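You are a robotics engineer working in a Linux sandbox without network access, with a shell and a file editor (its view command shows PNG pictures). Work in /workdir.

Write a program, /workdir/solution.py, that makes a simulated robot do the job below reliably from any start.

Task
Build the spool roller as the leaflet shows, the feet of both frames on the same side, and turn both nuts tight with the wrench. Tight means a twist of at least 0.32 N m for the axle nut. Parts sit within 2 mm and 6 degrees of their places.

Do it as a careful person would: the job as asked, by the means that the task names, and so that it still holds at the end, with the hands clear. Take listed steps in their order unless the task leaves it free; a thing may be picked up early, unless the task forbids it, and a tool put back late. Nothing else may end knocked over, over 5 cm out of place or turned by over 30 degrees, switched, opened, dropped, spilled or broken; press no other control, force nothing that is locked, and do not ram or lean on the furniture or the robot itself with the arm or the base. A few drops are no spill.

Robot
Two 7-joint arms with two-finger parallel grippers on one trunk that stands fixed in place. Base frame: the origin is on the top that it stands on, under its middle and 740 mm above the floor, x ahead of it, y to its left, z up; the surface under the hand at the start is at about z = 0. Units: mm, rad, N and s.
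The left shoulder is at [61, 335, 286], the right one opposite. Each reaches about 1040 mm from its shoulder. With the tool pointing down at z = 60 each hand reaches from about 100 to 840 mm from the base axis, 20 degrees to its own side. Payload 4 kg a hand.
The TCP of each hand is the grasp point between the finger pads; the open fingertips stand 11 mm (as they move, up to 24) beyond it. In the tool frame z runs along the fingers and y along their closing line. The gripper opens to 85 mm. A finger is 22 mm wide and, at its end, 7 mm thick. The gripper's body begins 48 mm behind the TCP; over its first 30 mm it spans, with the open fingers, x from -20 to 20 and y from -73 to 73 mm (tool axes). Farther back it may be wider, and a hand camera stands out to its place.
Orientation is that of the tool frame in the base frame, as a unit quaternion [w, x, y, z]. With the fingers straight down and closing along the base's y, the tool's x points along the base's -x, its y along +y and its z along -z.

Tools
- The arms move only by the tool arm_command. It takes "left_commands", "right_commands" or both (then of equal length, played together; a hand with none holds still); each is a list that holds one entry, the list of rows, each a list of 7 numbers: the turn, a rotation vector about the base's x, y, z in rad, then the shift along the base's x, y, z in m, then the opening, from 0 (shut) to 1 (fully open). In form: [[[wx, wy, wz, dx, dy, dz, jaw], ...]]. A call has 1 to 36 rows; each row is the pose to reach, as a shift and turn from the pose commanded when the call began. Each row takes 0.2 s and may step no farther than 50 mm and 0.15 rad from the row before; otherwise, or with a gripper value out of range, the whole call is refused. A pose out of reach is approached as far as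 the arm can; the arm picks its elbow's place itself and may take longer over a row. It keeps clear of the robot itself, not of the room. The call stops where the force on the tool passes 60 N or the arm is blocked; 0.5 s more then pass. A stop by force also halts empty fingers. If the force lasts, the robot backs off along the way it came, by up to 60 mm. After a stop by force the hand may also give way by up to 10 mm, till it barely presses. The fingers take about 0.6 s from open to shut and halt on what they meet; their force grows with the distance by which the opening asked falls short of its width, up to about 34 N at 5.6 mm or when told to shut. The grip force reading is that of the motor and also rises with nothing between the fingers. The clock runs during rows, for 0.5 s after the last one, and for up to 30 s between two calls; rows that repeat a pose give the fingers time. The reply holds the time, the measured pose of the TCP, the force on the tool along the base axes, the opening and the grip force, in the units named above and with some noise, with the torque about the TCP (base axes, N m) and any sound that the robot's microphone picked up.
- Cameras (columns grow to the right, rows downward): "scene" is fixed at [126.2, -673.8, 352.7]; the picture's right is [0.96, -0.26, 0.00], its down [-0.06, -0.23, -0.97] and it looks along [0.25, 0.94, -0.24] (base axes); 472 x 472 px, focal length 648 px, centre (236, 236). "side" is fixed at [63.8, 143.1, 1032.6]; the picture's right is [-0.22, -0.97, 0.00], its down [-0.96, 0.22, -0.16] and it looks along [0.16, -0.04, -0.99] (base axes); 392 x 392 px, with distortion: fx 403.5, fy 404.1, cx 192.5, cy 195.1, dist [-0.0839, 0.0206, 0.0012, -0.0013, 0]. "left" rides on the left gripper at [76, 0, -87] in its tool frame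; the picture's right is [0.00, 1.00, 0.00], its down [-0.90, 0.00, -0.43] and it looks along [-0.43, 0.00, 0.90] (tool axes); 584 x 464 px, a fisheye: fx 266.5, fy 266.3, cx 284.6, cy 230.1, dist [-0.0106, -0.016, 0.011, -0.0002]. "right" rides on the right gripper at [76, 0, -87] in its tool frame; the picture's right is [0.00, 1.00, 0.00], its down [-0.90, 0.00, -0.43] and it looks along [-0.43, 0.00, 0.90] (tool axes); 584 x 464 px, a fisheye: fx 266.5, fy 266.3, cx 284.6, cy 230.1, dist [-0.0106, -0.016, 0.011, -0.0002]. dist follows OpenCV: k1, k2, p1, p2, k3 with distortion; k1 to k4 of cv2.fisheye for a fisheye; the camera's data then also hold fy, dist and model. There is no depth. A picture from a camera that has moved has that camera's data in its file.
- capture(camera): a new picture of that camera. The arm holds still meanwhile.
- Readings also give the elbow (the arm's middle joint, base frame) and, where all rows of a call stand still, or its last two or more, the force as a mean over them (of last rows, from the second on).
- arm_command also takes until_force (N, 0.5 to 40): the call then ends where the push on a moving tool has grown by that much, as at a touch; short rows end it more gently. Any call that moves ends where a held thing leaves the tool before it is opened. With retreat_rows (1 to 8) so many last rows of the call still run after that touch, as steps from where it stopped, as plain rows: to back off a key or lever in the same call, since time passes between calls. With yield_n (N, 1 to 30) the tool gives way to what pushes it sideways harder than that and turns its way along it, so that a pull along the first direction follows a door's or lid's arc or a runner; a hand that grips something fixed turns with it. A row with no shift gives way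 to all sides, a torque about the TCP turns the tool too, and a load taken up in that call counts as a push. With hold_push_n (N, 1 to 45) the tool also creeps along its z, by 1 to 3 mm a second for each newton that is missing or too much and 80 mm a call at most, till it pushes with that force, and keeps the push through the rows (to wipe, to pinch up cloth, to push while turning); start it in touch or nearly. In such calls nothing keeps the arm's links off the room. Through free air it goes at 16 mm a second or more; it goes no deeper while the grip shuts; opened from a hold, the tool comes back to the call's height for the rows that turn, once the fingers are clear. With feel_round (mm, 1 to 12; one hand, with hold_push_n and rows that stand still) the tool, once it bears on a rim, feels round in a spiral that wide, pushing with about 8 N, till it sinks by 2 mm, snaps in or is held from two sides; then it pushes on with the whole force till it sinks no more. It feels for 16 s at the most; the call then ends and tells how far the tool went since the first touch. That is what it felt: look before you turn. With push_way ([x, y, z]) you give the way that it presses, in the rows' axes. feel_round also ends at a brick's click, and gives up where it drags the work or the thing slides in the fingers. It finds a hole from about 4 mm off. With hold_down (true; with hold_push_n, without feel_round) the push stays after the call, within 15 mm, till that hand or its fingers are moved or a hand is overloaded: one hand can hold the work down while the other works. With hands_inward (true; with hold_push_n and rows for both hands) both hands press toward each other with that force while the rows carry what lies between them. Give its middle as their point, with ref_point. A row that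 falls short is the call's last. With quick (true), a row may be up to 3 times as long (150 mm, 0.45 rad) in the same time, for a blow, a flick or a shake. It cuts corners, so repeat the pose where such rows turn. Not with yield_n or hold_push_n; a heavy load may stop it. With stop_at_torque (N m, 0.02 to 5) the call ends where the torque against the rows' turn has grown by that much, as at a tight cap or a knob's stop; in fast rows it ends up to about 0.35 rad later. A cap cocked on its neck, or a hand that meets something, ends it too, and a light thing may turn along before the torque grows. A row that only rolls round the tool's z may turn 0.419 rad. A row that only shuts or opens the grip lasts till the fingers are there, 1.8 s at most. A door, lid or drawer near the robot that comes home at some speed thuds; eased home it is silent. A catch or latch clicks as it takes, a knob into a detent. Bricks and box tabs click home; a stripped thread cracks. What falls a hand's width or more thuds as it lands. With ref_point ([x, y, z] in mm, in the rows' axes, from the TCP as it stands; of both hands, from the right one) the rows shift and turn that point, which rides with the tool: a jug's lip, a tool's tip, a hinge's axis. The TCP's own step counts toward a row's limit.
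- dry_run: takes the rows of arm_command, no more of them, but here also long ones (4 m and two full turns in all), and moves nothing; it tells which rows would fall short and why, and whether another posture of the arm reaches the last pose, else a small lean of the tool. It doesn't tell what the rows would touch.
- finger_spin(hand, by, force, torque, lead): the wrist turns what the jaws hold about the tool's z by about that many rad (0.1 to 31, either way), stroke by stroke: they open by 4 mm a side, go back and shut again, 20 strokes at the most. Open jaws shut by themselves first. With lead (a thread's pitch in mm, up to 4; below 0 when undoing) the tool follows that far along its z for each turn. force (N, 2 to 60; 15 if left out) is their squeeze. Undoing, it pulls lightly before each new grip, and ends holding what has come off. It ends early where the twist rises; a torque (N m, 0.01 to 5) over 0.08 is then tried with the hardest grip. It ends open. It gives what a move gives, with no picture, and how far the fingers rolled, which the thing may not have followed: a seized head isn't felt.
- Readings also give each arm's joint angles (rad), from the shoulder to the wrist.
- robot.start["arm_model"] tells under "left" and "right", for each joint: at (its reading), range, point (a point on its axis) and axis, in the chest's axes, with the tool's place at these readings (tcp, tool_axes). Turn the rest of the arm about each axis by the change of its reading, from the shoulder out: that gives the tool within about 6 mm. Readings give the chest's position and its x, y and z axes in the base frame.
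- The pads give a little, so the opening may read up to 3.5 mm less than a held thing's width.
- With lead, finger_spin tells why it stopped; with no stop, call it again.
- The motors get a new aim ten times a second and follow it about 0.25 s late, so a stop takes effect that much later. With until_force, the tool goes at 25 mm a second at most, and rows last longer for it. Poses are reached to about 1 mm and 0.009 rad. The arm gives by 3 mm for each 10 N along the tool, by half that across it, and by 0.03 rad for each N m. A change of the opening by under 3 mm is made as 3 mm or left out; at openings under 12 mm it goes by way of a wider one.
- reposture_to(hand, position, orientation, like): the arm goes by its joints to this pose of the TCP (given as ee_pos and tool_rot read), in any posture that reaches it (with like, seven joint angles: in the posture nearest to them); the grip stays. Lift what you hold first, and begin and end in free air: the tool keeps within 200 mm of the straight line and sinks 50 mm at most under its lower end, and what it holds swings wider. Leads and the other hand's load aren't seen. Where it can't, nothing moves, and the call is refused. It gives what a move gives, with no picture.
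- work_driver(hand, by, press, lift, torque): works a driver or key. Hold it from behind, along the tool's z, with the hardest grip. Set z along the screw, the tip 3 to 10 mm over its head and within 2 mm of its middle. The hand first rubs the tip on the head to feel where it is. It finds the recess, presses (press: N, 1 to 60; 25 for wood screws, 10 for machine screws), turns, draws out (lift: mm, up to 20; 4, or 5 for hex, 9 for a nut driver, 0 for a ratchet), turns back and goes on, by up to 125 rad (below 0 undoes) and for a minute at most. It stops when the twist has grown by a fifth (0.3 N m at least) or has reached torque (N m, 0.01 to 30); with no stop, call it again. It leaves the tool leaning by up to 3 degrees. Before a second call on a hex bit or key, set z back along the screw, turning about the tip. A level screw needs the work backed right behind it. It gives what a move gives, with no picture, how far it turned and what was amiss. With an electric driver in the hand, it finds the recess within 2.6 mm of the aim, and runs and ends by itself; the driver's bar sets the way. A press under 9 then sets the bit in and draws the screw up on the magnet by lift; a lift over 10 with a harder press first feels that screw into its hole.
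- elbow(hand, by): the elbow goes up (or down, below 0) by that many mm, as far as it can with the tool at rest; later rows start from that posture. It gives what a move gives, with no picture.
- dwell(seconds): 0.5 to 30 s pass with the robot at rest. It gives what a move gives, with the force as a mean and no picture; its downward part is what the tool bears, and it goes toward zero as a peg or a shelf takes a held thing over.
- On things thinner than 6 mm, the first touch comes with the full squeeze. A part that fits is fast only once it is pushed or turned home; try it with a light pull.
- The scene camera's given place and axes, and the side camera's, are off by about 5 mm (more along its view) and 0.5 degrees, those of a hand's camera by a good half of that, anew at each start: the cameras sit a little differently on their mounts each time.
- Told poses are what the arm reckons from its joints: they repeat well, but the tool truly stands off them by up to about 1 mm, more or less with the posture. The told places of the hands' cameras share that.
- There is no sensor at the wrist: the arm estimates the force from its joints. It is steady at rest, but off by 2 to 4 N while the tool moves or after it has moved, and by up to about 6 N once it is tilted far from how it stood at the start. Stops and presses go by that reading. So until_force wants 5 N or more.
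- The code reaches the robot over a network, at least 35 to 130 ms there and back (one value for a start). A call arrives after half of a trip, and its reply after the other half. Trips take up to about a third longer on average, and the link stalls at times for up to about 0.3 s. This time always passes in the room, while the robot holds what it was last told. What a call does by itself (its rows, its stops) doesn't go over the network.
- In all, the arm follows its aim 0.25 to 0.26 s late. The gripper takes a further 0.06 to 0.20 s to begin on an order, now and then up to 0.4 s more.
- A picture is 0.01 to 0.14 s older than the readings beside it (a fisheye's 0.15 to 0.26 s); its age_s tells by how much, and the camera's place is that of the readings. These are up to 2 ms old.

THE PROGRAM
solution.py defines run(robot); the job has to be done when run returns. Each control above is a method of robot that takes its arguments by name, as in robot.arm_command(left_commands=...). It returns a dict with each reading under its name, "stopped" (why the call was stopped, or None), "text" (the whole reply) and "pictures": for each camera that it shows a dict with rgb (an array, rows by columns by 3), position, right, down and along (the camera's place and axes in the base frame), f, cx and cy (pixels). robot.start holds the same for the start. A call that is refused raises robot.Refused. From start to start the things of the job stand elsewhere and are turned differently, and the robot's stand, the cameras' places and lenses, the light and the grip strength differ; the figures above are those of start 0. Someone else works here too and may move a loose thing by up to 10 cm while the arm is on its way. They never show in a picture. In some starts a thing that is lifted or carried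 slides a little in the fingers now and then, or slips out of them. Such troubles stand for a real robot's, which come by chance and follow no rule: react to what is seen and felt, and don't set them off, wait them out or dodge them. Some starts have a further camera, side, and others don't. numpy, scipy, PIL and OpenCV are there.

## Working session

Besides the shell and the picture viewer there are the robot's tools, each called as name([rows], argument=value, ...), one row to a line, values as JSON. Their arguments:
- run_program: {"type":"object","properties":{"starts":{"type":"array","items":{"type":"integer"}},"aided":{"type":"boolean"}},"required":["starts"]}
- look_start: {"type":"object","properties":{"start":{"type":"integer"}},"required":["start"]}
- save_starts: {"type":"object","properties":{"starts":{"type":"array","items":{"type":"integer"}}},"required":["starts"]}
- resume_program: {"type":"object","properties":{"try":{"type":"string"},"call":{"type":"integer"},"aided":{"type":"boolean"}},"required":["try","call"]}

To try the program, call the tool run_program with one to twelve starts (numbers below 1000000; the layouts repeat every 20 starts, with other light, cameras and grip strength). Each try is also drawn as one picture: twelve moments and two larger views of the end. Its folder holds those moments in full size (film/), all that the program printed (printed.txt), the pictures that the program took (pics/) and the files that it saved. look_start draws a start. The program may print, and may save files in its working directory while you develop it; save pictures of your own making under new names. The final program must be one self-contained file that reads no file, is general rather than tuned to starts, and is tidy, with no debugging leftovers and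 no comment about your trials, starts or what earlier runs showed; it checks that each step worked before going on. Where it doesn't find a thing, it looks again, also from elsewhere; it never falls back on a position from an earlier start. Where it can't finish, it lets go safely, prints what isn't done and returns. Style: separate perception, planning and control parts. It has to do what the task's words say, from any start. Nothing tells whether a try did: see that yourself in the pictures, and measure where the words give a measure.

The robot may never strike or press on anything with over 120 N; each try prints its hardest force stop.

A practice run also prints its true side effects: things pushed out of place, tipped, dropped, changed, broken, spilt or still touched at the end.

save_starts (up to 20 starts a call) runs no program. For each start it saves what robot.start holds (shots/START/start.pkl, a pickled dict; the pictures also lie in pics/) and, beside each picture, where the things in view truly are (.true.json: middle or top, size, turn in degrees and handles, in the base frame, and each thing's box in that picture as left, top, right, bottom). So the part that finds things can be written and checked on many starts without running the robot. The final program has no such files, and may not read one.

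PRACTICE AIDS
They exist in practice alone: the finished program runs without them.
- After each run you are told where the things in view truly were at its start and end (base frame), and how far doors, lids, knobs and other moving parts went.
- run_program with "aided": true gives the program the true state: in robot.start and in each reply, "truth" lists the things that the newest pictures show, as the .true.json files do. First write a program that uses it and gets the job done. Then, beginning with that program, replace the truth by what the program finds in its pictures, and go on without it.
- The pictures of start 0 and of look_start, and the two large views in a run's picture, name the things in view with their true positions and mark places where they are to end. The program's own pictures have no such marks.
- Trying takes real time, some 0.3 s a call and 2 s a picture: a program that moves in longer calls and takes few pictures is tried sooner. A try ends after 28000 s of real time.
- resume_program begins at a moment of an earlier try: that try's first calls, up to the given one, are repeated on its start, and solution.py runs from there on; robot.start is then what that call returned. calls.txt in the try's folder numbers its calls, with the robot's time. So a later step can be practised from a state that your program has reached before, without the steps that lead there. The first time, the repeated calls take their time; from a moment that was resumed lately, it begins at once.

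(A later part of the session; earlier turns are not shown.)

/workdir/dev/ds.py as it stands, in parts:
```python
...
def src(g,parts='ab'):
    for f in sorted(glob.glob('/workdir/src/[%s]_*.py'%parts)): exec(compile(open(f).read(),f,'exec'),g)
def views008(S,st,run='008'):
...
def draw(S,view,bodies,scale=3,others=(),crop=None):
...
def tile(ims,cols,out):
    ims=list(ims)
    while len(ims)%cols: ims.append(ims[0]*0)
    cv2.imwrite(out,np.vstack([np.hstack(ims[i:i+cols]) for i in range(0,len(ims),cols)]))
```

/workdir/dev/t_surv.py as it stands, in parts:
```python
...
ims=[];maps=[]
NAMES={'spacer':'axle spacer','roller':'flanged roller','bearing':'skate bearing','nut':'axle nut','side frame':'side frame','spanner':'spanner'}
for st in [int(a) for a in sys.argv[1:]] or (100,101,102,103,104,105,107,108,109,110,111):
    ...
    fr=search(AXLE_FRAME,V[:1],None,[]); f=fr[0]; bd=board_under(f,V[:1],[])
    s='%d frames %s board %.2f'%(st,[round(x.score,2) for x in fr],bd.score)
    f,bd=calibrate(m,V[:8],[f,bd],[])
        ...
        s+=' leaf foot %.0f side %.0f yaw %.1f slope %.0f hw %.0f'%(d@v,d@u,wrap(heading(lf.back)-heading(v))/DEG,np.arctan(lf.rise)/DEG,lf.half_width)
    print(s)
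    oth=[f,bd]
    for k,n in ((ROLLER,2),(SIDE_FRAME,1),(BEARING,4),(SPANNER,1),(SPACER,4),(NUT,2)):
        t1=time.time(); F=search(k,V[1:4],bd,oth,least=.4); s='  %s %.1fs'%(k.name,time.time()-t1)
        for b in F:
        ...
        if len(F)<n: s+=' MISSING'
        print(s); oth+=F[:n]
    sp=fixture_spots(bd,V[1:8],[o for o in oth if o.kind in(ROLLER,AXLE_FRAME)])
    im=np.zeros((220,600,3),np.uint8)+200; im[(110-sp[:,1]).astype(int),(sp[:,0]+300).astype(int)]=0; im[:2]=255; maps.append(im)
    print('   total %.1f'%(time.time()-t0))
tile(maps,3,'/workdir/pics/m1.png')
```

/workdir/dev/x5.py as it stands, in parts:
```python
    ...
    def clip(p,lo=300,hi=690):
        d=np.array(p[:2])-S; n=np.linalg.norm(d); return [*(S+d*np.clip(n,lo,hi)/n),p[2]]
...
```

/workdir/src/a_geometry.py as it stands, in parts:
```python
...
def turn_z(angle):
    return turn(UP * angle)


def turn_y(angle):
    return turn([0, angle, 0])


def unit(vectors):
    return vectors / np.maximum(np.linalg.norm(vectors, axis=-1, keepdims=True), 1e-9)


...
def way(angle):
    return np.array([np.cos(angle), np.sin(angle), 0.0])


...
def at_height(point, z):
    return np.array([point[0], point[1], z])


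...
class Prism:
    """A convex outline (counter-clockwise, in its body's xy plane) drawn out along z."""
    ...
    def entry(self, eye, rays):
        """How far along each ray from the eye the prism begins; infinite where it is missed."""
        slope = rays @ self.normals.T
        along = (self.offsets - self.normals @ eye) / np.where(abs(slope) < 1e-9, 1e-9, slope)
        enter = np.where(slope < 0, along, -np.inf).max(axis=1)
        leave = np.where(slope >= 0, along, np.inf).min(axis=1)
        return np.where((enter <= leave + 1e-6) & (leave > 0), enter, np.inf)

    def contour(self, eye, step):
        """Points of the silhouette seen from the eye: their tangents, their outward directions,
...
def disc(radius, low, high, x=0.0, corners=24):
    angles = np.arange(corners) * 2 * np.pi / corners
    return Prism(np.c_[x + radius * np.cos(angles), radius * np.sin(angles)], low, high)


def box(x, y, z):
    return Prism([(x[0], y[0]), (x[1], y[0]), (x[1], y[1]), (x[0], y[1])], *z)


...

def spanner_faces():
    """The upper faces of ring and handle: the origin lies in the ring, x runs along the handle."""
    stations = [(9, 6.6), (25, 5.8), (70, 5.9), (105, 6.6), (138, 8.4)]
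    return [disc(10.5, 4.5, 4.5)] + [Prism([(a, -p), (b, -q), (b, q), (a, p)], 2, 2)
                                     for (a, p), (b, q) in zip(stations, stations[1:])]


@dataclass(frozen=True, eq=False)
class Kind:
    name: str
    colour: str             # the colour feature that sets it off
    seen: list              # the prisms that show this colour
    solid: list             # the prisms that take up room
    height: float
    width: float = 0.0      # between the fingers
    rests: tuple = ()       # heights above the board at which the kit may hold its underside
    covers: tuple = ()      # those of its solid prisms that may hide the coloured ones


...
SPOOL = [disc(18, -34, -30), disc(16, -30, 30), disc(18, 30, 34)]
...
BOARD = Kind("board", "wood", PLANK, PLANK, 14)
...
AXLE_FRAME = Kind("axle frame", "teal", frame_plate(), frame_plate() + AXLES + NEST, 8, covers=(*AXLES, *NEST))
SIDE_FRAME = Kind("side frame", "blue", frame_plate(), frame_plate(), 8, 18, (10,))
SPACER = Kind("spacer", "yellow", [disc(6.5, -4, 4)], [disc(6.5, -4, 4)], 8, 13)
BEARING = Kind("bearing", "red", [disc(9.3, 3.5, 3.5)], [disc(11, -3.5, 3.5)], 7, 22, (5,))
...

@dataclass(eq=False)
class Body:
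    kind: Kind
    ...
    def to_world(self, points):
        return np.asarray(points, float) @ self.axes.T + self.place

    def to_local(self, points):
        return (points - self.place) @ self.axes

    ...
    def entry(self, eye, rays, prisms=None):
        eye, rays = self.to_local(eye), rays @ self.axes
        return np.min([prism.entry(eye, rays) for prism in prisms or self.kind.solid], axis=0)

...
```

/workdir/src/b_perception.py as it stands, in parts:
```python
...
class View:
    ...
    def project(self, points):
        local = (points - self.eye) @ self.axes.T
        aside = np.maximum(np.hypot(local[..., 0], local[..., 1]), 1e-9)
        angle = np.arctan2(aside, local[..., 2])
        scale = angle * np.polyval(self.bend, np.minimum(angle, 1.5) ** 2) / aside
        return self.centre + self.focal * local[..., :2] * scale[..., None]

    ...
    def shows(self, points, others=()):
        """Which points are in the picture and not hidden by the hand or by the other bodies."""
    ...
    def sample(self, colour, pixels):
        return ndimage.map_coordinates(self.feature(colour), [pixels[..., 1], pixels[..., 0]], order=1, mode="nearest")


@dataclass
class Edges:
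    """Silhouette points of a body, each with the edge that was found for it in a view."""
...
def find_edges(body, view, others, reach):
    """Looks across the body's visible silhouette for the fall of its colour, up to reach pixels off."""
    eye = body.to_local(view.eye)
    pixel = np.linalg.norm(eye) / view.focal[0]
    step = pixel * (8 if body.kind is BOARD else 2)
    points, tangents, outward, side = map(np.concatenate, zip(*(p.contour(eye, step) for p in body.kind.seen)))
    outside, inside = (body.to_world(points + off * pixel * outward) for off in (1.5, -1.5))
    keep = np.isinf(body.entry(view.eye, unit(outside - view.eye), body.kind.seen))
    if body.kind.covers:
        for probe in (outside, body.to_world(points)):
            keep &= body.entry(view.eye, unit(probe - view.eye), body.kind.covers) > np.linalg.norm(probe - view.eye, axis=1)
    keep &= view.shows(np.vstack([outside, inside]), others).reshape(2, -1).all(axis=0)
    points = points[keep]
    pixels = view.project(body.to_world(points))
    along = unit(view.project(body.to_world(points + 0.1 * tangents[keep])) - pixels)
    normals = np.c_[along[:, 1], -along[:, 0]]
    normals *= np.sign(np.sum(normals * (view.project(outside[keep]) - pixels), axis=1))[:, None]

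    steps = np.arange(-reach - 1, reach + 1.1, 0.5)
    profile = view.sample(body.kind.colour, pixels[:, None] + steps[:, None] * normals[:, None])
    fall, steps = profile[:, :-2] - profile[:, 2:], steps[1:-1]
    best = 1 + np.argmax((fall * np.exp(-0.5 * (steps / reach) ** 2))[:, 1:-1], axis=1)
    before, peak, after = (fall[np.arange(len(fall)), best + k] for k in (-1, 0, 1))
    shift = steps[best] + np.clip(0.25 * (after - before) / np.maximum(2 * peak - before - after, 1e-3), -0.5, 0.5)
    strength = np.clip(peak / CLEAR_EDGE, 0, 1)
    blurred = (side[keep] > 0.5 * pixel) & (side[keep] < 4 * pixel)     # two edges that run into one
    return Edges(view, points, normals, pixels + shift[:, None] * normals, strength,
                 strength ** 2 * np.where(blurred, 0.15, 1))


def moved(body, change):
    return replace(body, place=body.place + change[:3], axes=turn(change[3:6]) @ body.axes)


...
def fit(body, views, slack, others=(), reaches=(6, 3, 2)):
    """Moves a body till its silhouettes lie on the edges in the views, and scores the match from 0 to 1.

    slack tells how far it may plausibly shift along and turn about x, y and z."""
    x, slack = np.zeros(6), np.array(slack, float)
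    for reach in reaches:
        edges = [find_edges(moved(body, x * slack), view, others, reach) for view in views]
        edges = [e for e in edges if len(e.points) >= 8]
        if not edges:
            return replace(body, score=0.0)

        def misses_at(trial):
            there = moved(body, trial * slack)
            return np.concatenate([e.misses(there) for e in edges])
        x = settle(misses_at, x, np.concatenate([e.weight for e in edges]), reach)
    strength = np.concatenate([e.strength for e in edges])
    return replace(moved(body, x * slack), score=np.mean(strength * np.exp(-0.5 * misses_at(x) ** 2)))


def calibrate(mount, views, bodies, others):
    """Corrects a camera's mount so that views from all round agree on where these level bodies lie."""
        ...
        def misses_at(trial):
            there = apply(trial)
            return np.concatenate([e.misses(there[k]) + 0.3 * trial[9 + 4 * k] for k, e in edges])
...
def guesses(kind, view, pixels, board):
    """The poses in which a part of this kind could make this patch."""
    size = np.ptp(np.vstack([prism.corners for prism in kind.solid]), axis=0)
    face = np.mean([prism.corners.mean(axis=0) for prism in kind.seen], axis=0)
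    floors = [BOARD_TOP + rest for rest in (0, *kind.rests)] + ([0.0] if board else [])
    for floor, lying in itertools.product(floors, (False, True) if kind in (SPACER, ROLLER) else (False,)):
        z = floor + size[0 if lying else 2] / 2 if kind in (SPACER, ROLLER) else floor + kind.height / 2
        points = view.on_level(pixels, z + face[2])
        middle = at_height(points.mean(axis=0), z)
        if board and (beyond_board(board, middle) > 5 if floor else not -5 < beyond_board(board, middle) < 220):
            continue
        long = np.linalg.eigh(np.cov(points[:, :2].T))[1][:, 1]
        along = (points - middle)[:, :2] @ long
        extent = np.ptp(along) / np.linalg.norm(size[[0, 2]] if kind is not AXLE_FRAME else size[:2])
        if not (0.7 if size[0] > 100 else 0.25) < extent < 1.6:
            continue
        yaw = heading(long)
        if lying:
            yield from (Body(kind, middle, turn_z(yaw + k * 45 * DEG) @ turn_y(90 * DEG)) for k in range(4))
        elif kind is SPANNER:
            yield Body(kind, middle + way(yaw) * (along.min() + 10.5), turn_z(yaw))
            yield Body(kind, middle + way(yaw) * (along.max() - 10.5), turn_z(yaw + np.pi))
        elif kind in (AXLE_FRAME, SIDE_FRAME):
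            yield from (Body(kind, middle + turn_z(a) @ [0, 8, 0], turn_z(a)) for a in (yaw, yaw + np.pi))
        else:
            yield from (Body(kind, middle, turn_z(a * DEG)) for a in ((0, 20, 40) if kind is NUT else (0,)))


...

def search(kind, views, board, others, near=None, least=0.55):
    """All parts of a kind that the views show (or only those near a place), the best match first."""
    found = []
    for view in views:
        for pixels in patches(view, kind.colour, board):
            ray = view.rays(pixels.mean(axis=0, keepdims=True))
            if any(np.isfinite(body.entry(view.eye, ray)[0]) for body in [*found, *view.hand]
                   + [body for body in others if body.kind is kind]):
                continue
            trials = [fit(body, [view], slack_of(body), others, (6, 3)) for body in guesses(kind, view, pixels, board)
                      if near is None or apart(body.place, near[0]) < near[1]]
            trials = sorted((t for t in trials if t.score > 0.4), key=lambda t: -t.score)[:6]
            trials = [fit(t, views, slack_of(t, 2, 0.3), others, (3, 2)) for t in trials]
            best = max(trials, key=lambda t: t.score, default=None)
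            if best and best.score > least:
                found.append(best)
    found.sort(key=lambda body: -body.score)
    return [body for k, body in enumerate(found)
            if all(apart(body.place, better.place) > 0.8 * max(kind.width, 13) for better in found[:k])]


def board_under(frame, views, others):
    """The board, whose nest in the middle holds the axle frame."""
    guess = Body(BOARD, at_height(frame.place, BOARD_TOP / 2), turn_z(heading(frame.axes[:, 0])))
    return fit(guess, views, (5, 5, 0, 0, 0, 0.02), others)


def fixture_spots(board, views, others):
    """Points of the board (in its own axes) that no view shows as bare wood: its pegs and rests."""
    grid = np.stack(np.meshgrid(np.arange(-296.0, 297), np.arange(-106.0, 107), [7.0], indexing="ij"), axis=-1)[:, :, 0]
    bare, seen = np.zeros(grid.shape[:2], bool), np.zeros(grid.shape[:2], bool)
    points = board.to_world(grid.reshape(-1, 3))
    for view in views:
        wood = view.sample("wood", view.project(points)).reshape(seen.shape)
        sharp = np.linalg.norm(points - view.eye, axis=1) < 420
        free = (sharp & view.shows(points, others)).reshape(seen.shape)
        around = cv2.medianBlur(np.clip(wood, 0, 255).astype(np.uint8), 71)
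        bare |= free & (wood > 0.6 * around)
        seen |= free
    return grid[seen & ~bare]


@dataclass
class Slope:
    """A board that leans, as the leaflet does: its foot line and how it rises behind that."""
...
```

View /workdir/pics/m1.png

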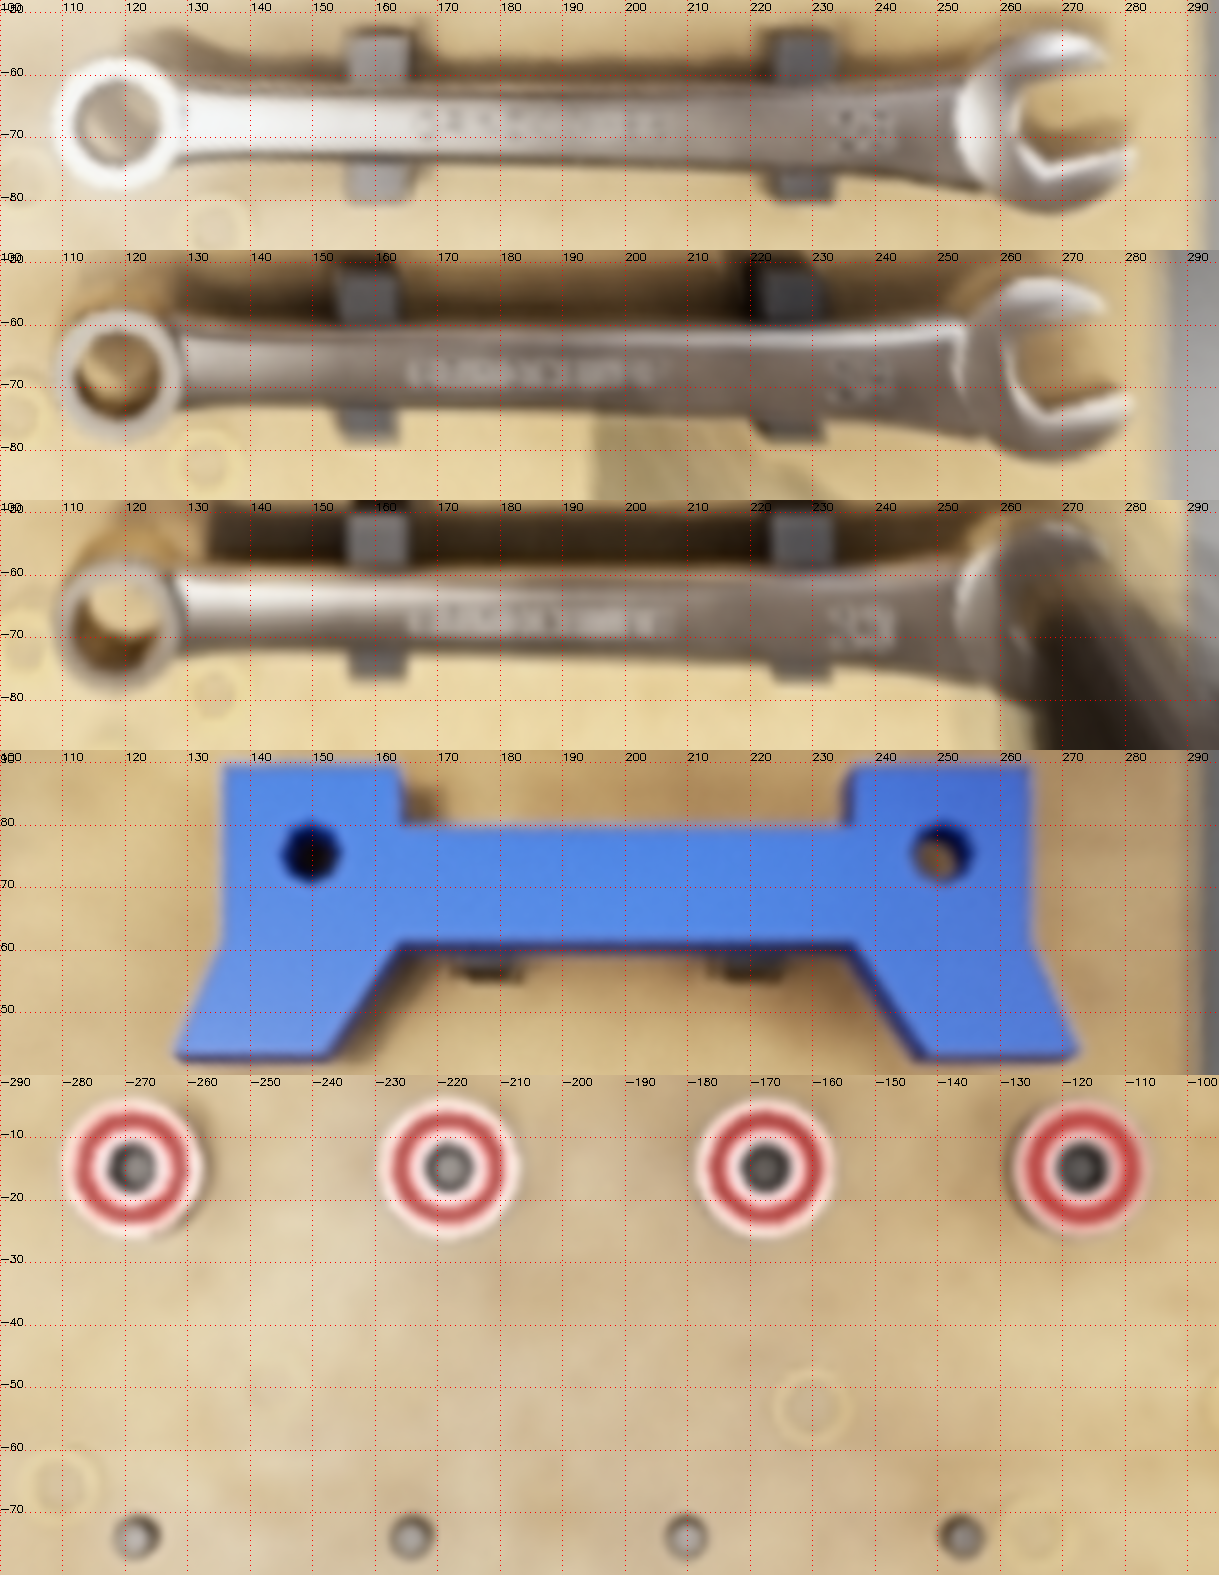

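```bash
cd /workdir; python3 - <<'E'
a=open('src/a_geometry.py').read()
i=a.index('def spanner_faces'); j=a.index('@dataclass(frozen=True')
a=a[:i]+'''def spanner_faces():
    """The upper faces of ring, handle and jaw: the origin lies in the ring, x runs along the handle."""
    stations = [(8, 5.8), (30, 5.2), (70, 5.6), (110, 6.8), (138, 8.8)]
    handle = [Prism([(a, -p), (b, -q), (b, q), (a, p)], 2, 2) for (a, p), (b, q) in zip(stations, stations[1:])]
    return [disc(10.4, 4.5, 4.5), *handle, disc(14.3, 3, 3, 148)]


'''+a[j:]
a=a.replace('''    covers: tuple = ()      # those of its solid prisms that may hide the coloured ones
''','''    holes: tuple = ()       # rims of its upper and lower face inside which the colour ends
    covers: tuple = ()      # those of its solid prisms that may hide the coloured ones
''')
i=a.index('SPACER = Kind'); j=a.index('@dataclass(eq=False)\nclass Body')
a=a[:i]+'''SPACER = Kind("spacer", "yellow", [disc(6.5, -4, 4)], [disc(6.5, -4, 4)], 8, 13,
              holes=(disc(4.3, 4, 4), disc(4.3, -4, -4)))
BEARING = Kind("bearing", "red", [disc(9.1, 3.5, 3.5)], [disc(11, -3.5, 3.5)], 7, 22, (5,), (disc(6.1, 3.5, 3.5),))
ROLLER = Kind("roller", "orange", SPOOL, SPOOL, 68, 32)
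NUT = Kind("nut", "steel", [disc(7.5, 3.25, 3.25, corners=6)], [disc(7.5, -3.25, 3.25, corners=6)], 6.5, 13, (8,))
SPANNER = Kind("spanner", "steel", spanner_faces(),
               [disc(10.4, -4.5, 4.5), box((9, 138), (-6, 6), (-2, 2)), disc(14.5, -3, 3, 148)], 9, 11.5, (9.5,),
               (disc(7.2, 4.5, 4.5),))


'''+a[j:]
open('src/a_geometry.py','w').write(a)
b=open('src/b_perception.py').read()
i=b.index('    points, tangents, outward, side = map('); j=b.index('    if body.kind.covers')
b=b[:i]+'''    contours = [(*prism.contour(eye, step), False) for prism in body.kind.seen]
    for rim in body.kind.holes:
        if unit(eye)[2] * np.sign(rim.high) > 0.75:
            points, tangents, outward, side = rim.contour(eye, step)
            contours.append((points, tangents, -outward, side, True))
    points, tangents, outward, side = (np.concatenate([c[k] for c in contours]) for k in range(4))
    outside, inside = (body.to_world(points + off * pixel * outward) for off in (1.5, -1.5))
    keep = np.concatenate([np.full(len(c[0]), c[4]) for c in contours])
    keep |= np.isinf(body.entry(view.eye, unit(outside - view.eye), body.kind.seen))
'''+b[j:]
b=b.replace('''            yield Body(kind, middle + way(yaw) * (along.min() + 10.5), turn_z(yaw))
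            yield Body(kind, middle + way(yaw) * (along.max() - 10.5), turn_z(yaw + np.pi))
''','''            for inset in (-8, 1, 10):
                yield Body(kind, middle + way(yaw) * (along.min() + inset), turn_z(yaw))
                yield Body(kind, middle + way(yaw) * (along.max() - inset), turn_z(yaw + np.pi))
''')
b=b.replace('''    return replace(moved(body, x * slack), score=np.mean(strength * np.exp(-0.5 * misses_at(x) ** 2)))''','''    score = np.mean(strength * np.exp(-0.5 * misses_at(x) ** 2))
    unproven = body.kind is SPACER and not body.upright         # has no bore to show for itself
    return replace(moved(body, x * slack), score=score * (0.82 if unproven else 1))''')
b=b.replace('''            if any(np.isfinite(body.entry(view.eye, ray)[0]) for body in [*found, *view.hand]
                   + [body for body in others if body.kind is kind]):
                continue''','''            if any(np.isfinite(body.entry(view.eye, ray)[0]) for body in [*found, *view.hand, *others]
                   if body.kind is not BOARD):
                continue''')
b=b.replace('''            if best and best.score > least:''','''            if best and best.score > least and not any(overlap(best, body) for body in others):''')
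b=b.replace('''def search(''','''def overlap(body, other):
    """Whether a body's middle lies in another one or so close to it that both cannot be there."""
    local = other.to_local(body.place)
    return other.kind is not BOARD and any(np.max(p.normals @ local - p.offsets) < 3.5 for p in other.kind.solid)


def search(''')
i=b.index('def fixture_spots'); j=b.index('@dataclass\nclass Slope')
b=b[:i]+'''def fixture_spots(board, views, others):
    """Points (in the board's own axes) where its grey pegs and rests show, each judged from most nearly above."""
    grid = np.stack(np.meshgrid(np.arange(-288.0, 289), np.arange(-98.0, 99), [17.0], indexing="ij"), axis=-1)[:, :, 0]
    points = board.to_world(grid.reshape(-1, 3))
    steepest, grey = np.zeros(grid.shape[:2]), np.zeros(grid.shape[:2], bool)
    for view in views:
        wood = view.sample("wood", view.project(points)).reshape(grey.shape)
        around = cv2.medianBlur(np.clip(wood, 0, 255).astype(np.uint8), 71)
        steep = (unit(view.eye - points)[:, 2] * view.shows(points)).reshape(grey.shape)
        free = ndimage.binary_erosion(view.shows(points - 10 * unit(view.eye - points), others).reshape(grey.shape),
                                      iterations=2, border_value=1)
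        grey = np.where(steep > steepest, free & (wood < 0.62 * around), grey)
        steepest = np.maximum(steepest, steep)
    return grid[ndimage.binary_opening(grey, np.ones((3, 3)))]


'''+b[j:]
open('src/b_perception.py','w').write(b)
t=open('dev/t_surv.py').read()
t=t.replace("[o for o in oth if o.kind in(ROLLER,AXLE_FRAME)]","[o for o in oth if o.kind is not BOARD]").replace("V[1:8],[o","V[1:4],[o").replace("[77 if","[76 if")
t=t.replace("s='%d frames %s board %.2f'%(st,[round(x.score,2) for x in fr],bd.score)","s='%d'%st").replace("    print(s)\n    oth","    oth").replace("print(s); oth+=","(k in (SPANNER,SPACER,NUT,ROLLER)) and print(st,s); oth+=").replace("    print('   total %.1f'%(time.time()-t0))\n","").replace("least=.4)","least=.45)")
open('dev/t_surv.py','w').write(t)
E
cd dev; python3 t_surv.py
```

```text
100   roller 0.3s | 0.82 e0.7 | 0.69 e0.4
100   spanner 0.1s | 0.51 FALSE[199. -69.  12.]
100   spacer 0.6s | 0.76 e0.8 L178/90 | 0.73 e0.3 | 0.73 e1.5 L-131/90 | 0.69 e0.5
100   nut 0.4s | 0.85 e0.6 | 0.78 e0.6
101   roller 0.3s | 0.79 e0.5 | 0.52 e5.8
101   spanner 0.3s | 0.54 e0.7
101   spacer 0.6s | 0.71 e1.0 L178/90 | 0.68 e0.8 | 0.61 e2.6 ATT L98/90 | 0.60 e2.6 ATT L89/90
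101   nut 0.4s | 0.90 FALSE[231. -62.  10.] | 0.75 e0.4 | 0.75 e0.5 | 0.60 FALSE[161. -74.  10.]
102   roller 0.4s | 0.80 e0.7 | 0.79 e1.6
102   spanner 0.3s | 0.70 e0.9
102   spacer 0.7s | 0.79 e1.8 L-89/90 | 0.75 e0.9 | 0.72 e2.5 ATT L179/90 | 0.68 e0.8
102   nut 0.3s | 0.90 e1.0 | 0.82 e0.9 | 0.64 FALSE[161. -74.  10.]
103   roller 0.3s | 0.76 e0.8 | 0.76 e0.6 L-179/90
103   spanner 0.3s | 0.61 e0.8
103   spacer 0.5s | 0.76 e2.8 ATT L-157/90 | 0.69 e2.5 ATT L-169/90 | 0.68 e0.6 | 0.68 e2.6 ATT L-141/90
103   nut 0.3s | 0.83 e0.8 | 0.83 FALSE[230. -74.  10.] | 0.75 e1.0
104   roller 0.3s | 0.83 e0.5 | 0.82 e0.6
104   spanner 0.3s | 0.72 e0.6
104   spacer 0.4s | 0.78 e0.2 | 0.75 e0.2 | 0.72 e0.5 | 0.72 e0.4
104   nut 0.3s | 0.89 e0.6 | 0.86 e0.5 | 0.65 FALSE[161. -74.  10.]
105   roller 0.3s | 0.80 e0.5 | 0.80 e2.2 L179/90
105   spanner 0.3s | 0.64 e1.1
105   spacer 0.5s | 0.70 e2.6 ATT L-176/90 | 0.66 e2.6 ATT L-107/90 | 0.64 e2.6 ATT L129/90 | 0.63 e2.6 ATT L140/90
105   nut 0.3s | 0.90 FALSE[231. -61.  10.] | 0.78 e0.6 | 0.72 e0.6
107   roller 0.3s | 0.81 e0.2 | 0.78 e1.9 L178/84
107   spanner 0.0s MISSING
107   spacer 0.4s | 0.86 e0.2 | 0.82 e0.2 | 0.79 e0.3 | 0.76 e0.3
107   nut 0.5s | 0.89 e0.3 | 0.84 e0.3 | 0.47 FALSE[231. -61.  10.]
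108   roller 0.4s | 0.84 e0.3 | 0.81 e1.3 L-176/90
108   spanner 0.3s | 0.71 e0.6
108   spacer 0.7s | 0.84 e0.4 | 0.83 e0.2 | 0.81 e0.6 | 0.81 e0.4
108   nut 0.7s | 0.90 e0.5 | 0.85 FALSE[231. -62.  10.] | 0.83 e0.4 | 0.82 FALSE[231. -75.  10.] | 0.75 FALSE[160. -61.  10.] | 0.64 FALSE[160. -74.  10.]
109   roller 0.3s | 0.82 e0.8 | 0.77 e0.9
109   spanner 0.1s | 0.56 e9.9
109   spacer 0.4s | 0.74 e0.7 | 0.71 e0.6 | 0.70 e1.7 L-156/90 | 0.69 e0.6
109   nut 0.5s | 0.85 e0.6 | 0.85 e0.6
110   roller 0.3s | 0.80 e0.3 | 0.73 e1.5 L173/89
110   spanner 0.3s | 0.70 e0.7
110   spacer 0.4s | 0.73 e0.3 | 0.73 e2.5 ATT L180/90 | 0.72 e2.5 ATT L167/90 | 0.54 e1.0 L160/90
110   nut 0.5s | 0.86 e0.5 | 0.85 FALSE[160. -62.  10.] | 0.83 FALSE[160. -75.  10.] | 0.83 FALSE[231. -75.  10.] | 0.79 e0.3
111   roller 0.2s | 0.80 e0.6 | 0.77 e1.2 L89/89
111   spanner 0.3s | 0.70 e0.6
111   spacer 0.6s | 0.80 e1.4 | 0.77 e2.6 ATT L125/90 | 0.76 e0.2 | 0.74 e0.3 | 0.46 FALSE[441.  37.  -0.]
111   nut 0.4s | 0.85 FALSE[161. -62.  10.] | 0.84 e0.6 | 0.83 e0.7
```

View /workdir/pics/m1.png

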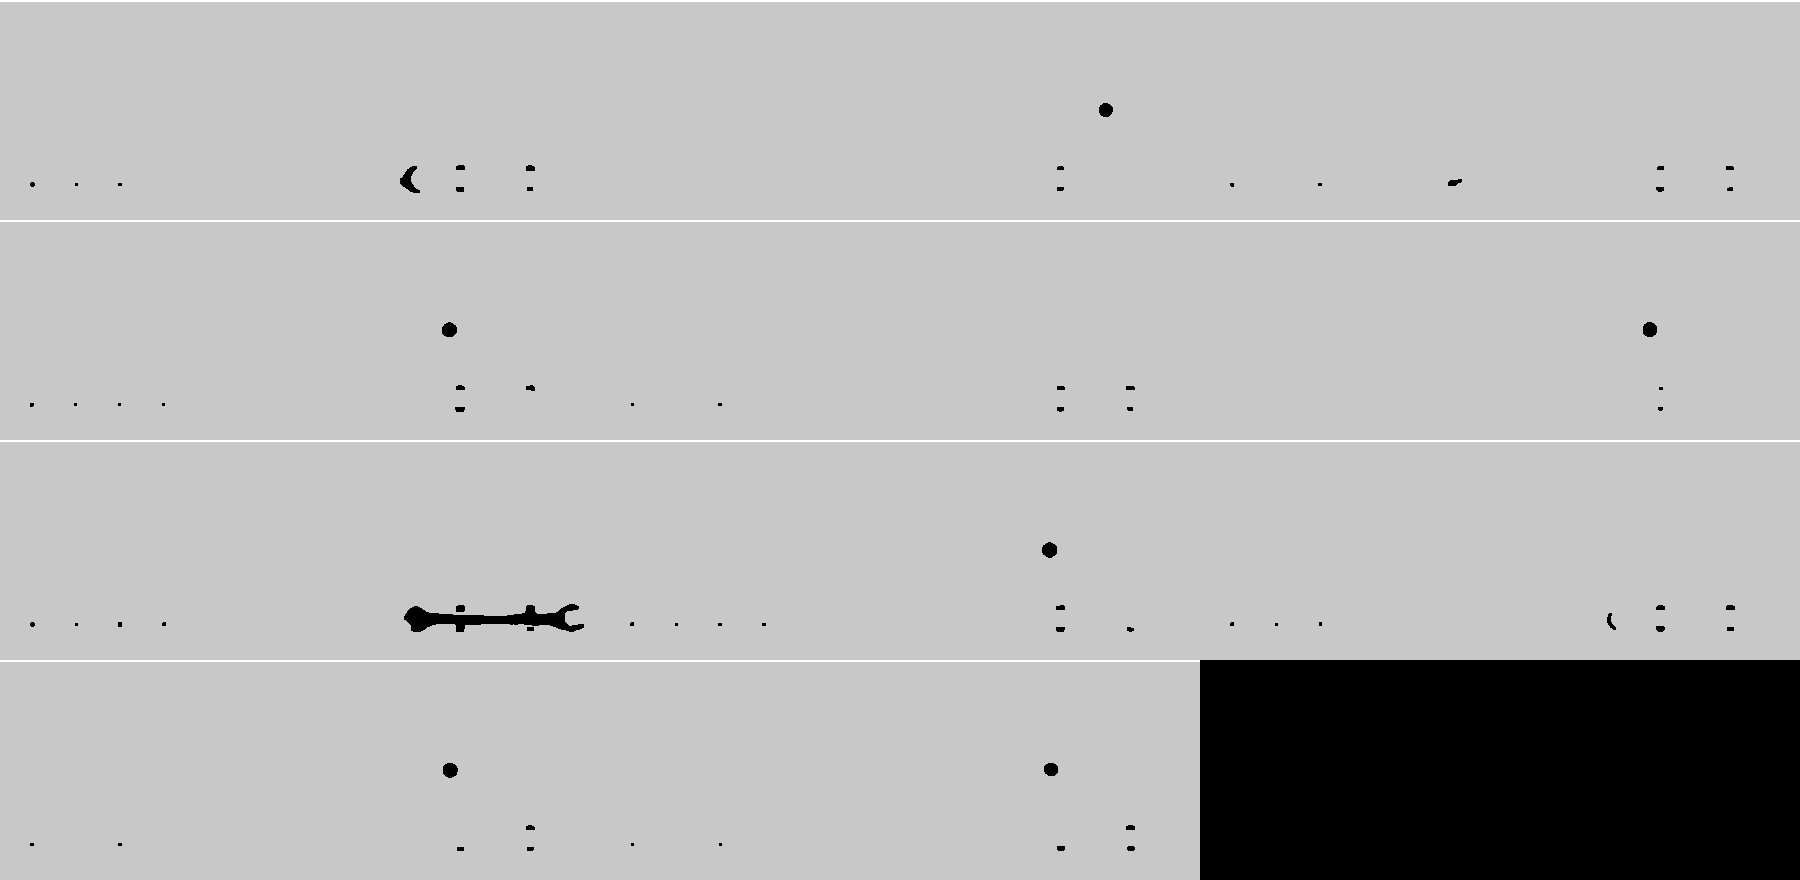

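```bash
cd /workdir/dev; cat > t1.py <<'E'
from ds import *
S=globals(); src(S)
ims=[];rows=[]
SP0=replace(SPACER,holes=())
for st in (100,101,102,103,104,105,107,108,109,110,111):
    m,V,tr=views008(S,st); f=search(AXLE_FRAME,V[:1],None,[])[0]; bd=board_under(f,V[:1],[]); f,bd=calibrate(m,V[:8],[f,bd],[])
    for t in tr:
        if t['name']!='axle spacer': continue
        c=np.array(t['centre']); fl=0 if c[2]<10 else 14; ly=t['tilt']==90
        v=max(V,key=lambda v:v.shows(c[None])[0]*unit(v.eye-c)[2]**6/np.linalg.norm(v.eye-c))
        up=fit(Body(SP0,at_height(c,fl+4),np.eye(3)),[v],(3,3,0,0,0,0),[bd],(4,2,2))
        li=max((fit(Body(SP0,at_height(c,fl+6.5),turn_z(a*45*DEG)@turn_y(90*DEG)),[v],(3,3,0,0,0,.3),[bd],(4,2,2)) for a in range(4)),key=lambda b:b.score)
        ring=up.to_world([[5.4*np.cos(a),5.4*np.sin(a),4] for a in np.arange(12)*.52]); mid=up.to_world([[2*np.cos(a),2*np.sin(a),4] for a in np.arange(6)*1.05])
        col=lambda P:np.array([ndimage.map_coordinates(v.rgb[...,k].astype(float),v.project(P).T[::-1],order=1) for k in range(3)]).T
        a,b=np.median(col(ring),0),col(mid).mean(0)
        rows.append((ly,np.degrees(np.arccos(unit(v.eye-c)[2])),np.linalg.norm(v.eye-c),up.score,li.score,(a[0]+a[1]-b[0]-b[1])/2,np.median(v.sample('yellow',v.project(ring)))-v.sample('yellow',v.project(mid)).mean()))
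        im=draw(S,v,[],5,[],(c,80)); ims.append(im)
R=np.array(rows,float); print(R[R[:,0]==1]); U=R[R[:,0]==0]; print(U[np.argsort(U[:,5]+U[:,6])][:8]); print(np.sort(U[:,3]-U[:,4]))
tile(ims,11,'/workdir/pics/m1.png')
E
python3 t1.py
```

```text
[[  1.    17.6  241.51   0.77   0.8  -43.74 -31.65]
 [  1.    17.6  241.82   0.88   0.87 -32.48 -29.68]
 [  1.    18.44 239.81   0.9    0.84 -10.24 -19.22]
 [  1.    19.33 243.21   0.7    0.95 -19.46 -12.1 ]
 [  1.    18.54 242.62   0.68   0.69 -36.22 -22.93]
 [  1.    18.2  247.35   0.48   0.65 -49.04 -31.82]]
[[  0.    11.8  300.47   0.9    0.73  54.19  22.26]
 [  0.    18.35 246.95   0.7    0.65  70.3   19.52]
 [  0.    17.21 244.38   0.89   0.76  66.56  30.87]
 [  0.     9.48 240.95   0.87   0.71  76.71  26.48]
 [  0.    14.14 279.59   0.91   0.79  74.68  29.47]
 [  0.     2.75 230.39   0.88   0.52  75.32  33.96]
 [  0.     3.48 233.87   0.98   0.62  77.43  36.94]
 [  0.    17.78 286.35   0.9    0.77 106.    21.33]]
[-0.09 -0.07 -0.02  0.04  0.05  0.05  0.06  0.06  0.07  0.07  0.08  0.08  0.09  0.1   0.11  0.12  0.12  0.12  0.13  0.13  0.15  0.16  0.16  0.18  0.21  0.23  0.25  0.27  0.28  0.28  0.29  0.29  0.3
  0.34  0.35  0.36  0.36  0.37]
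```

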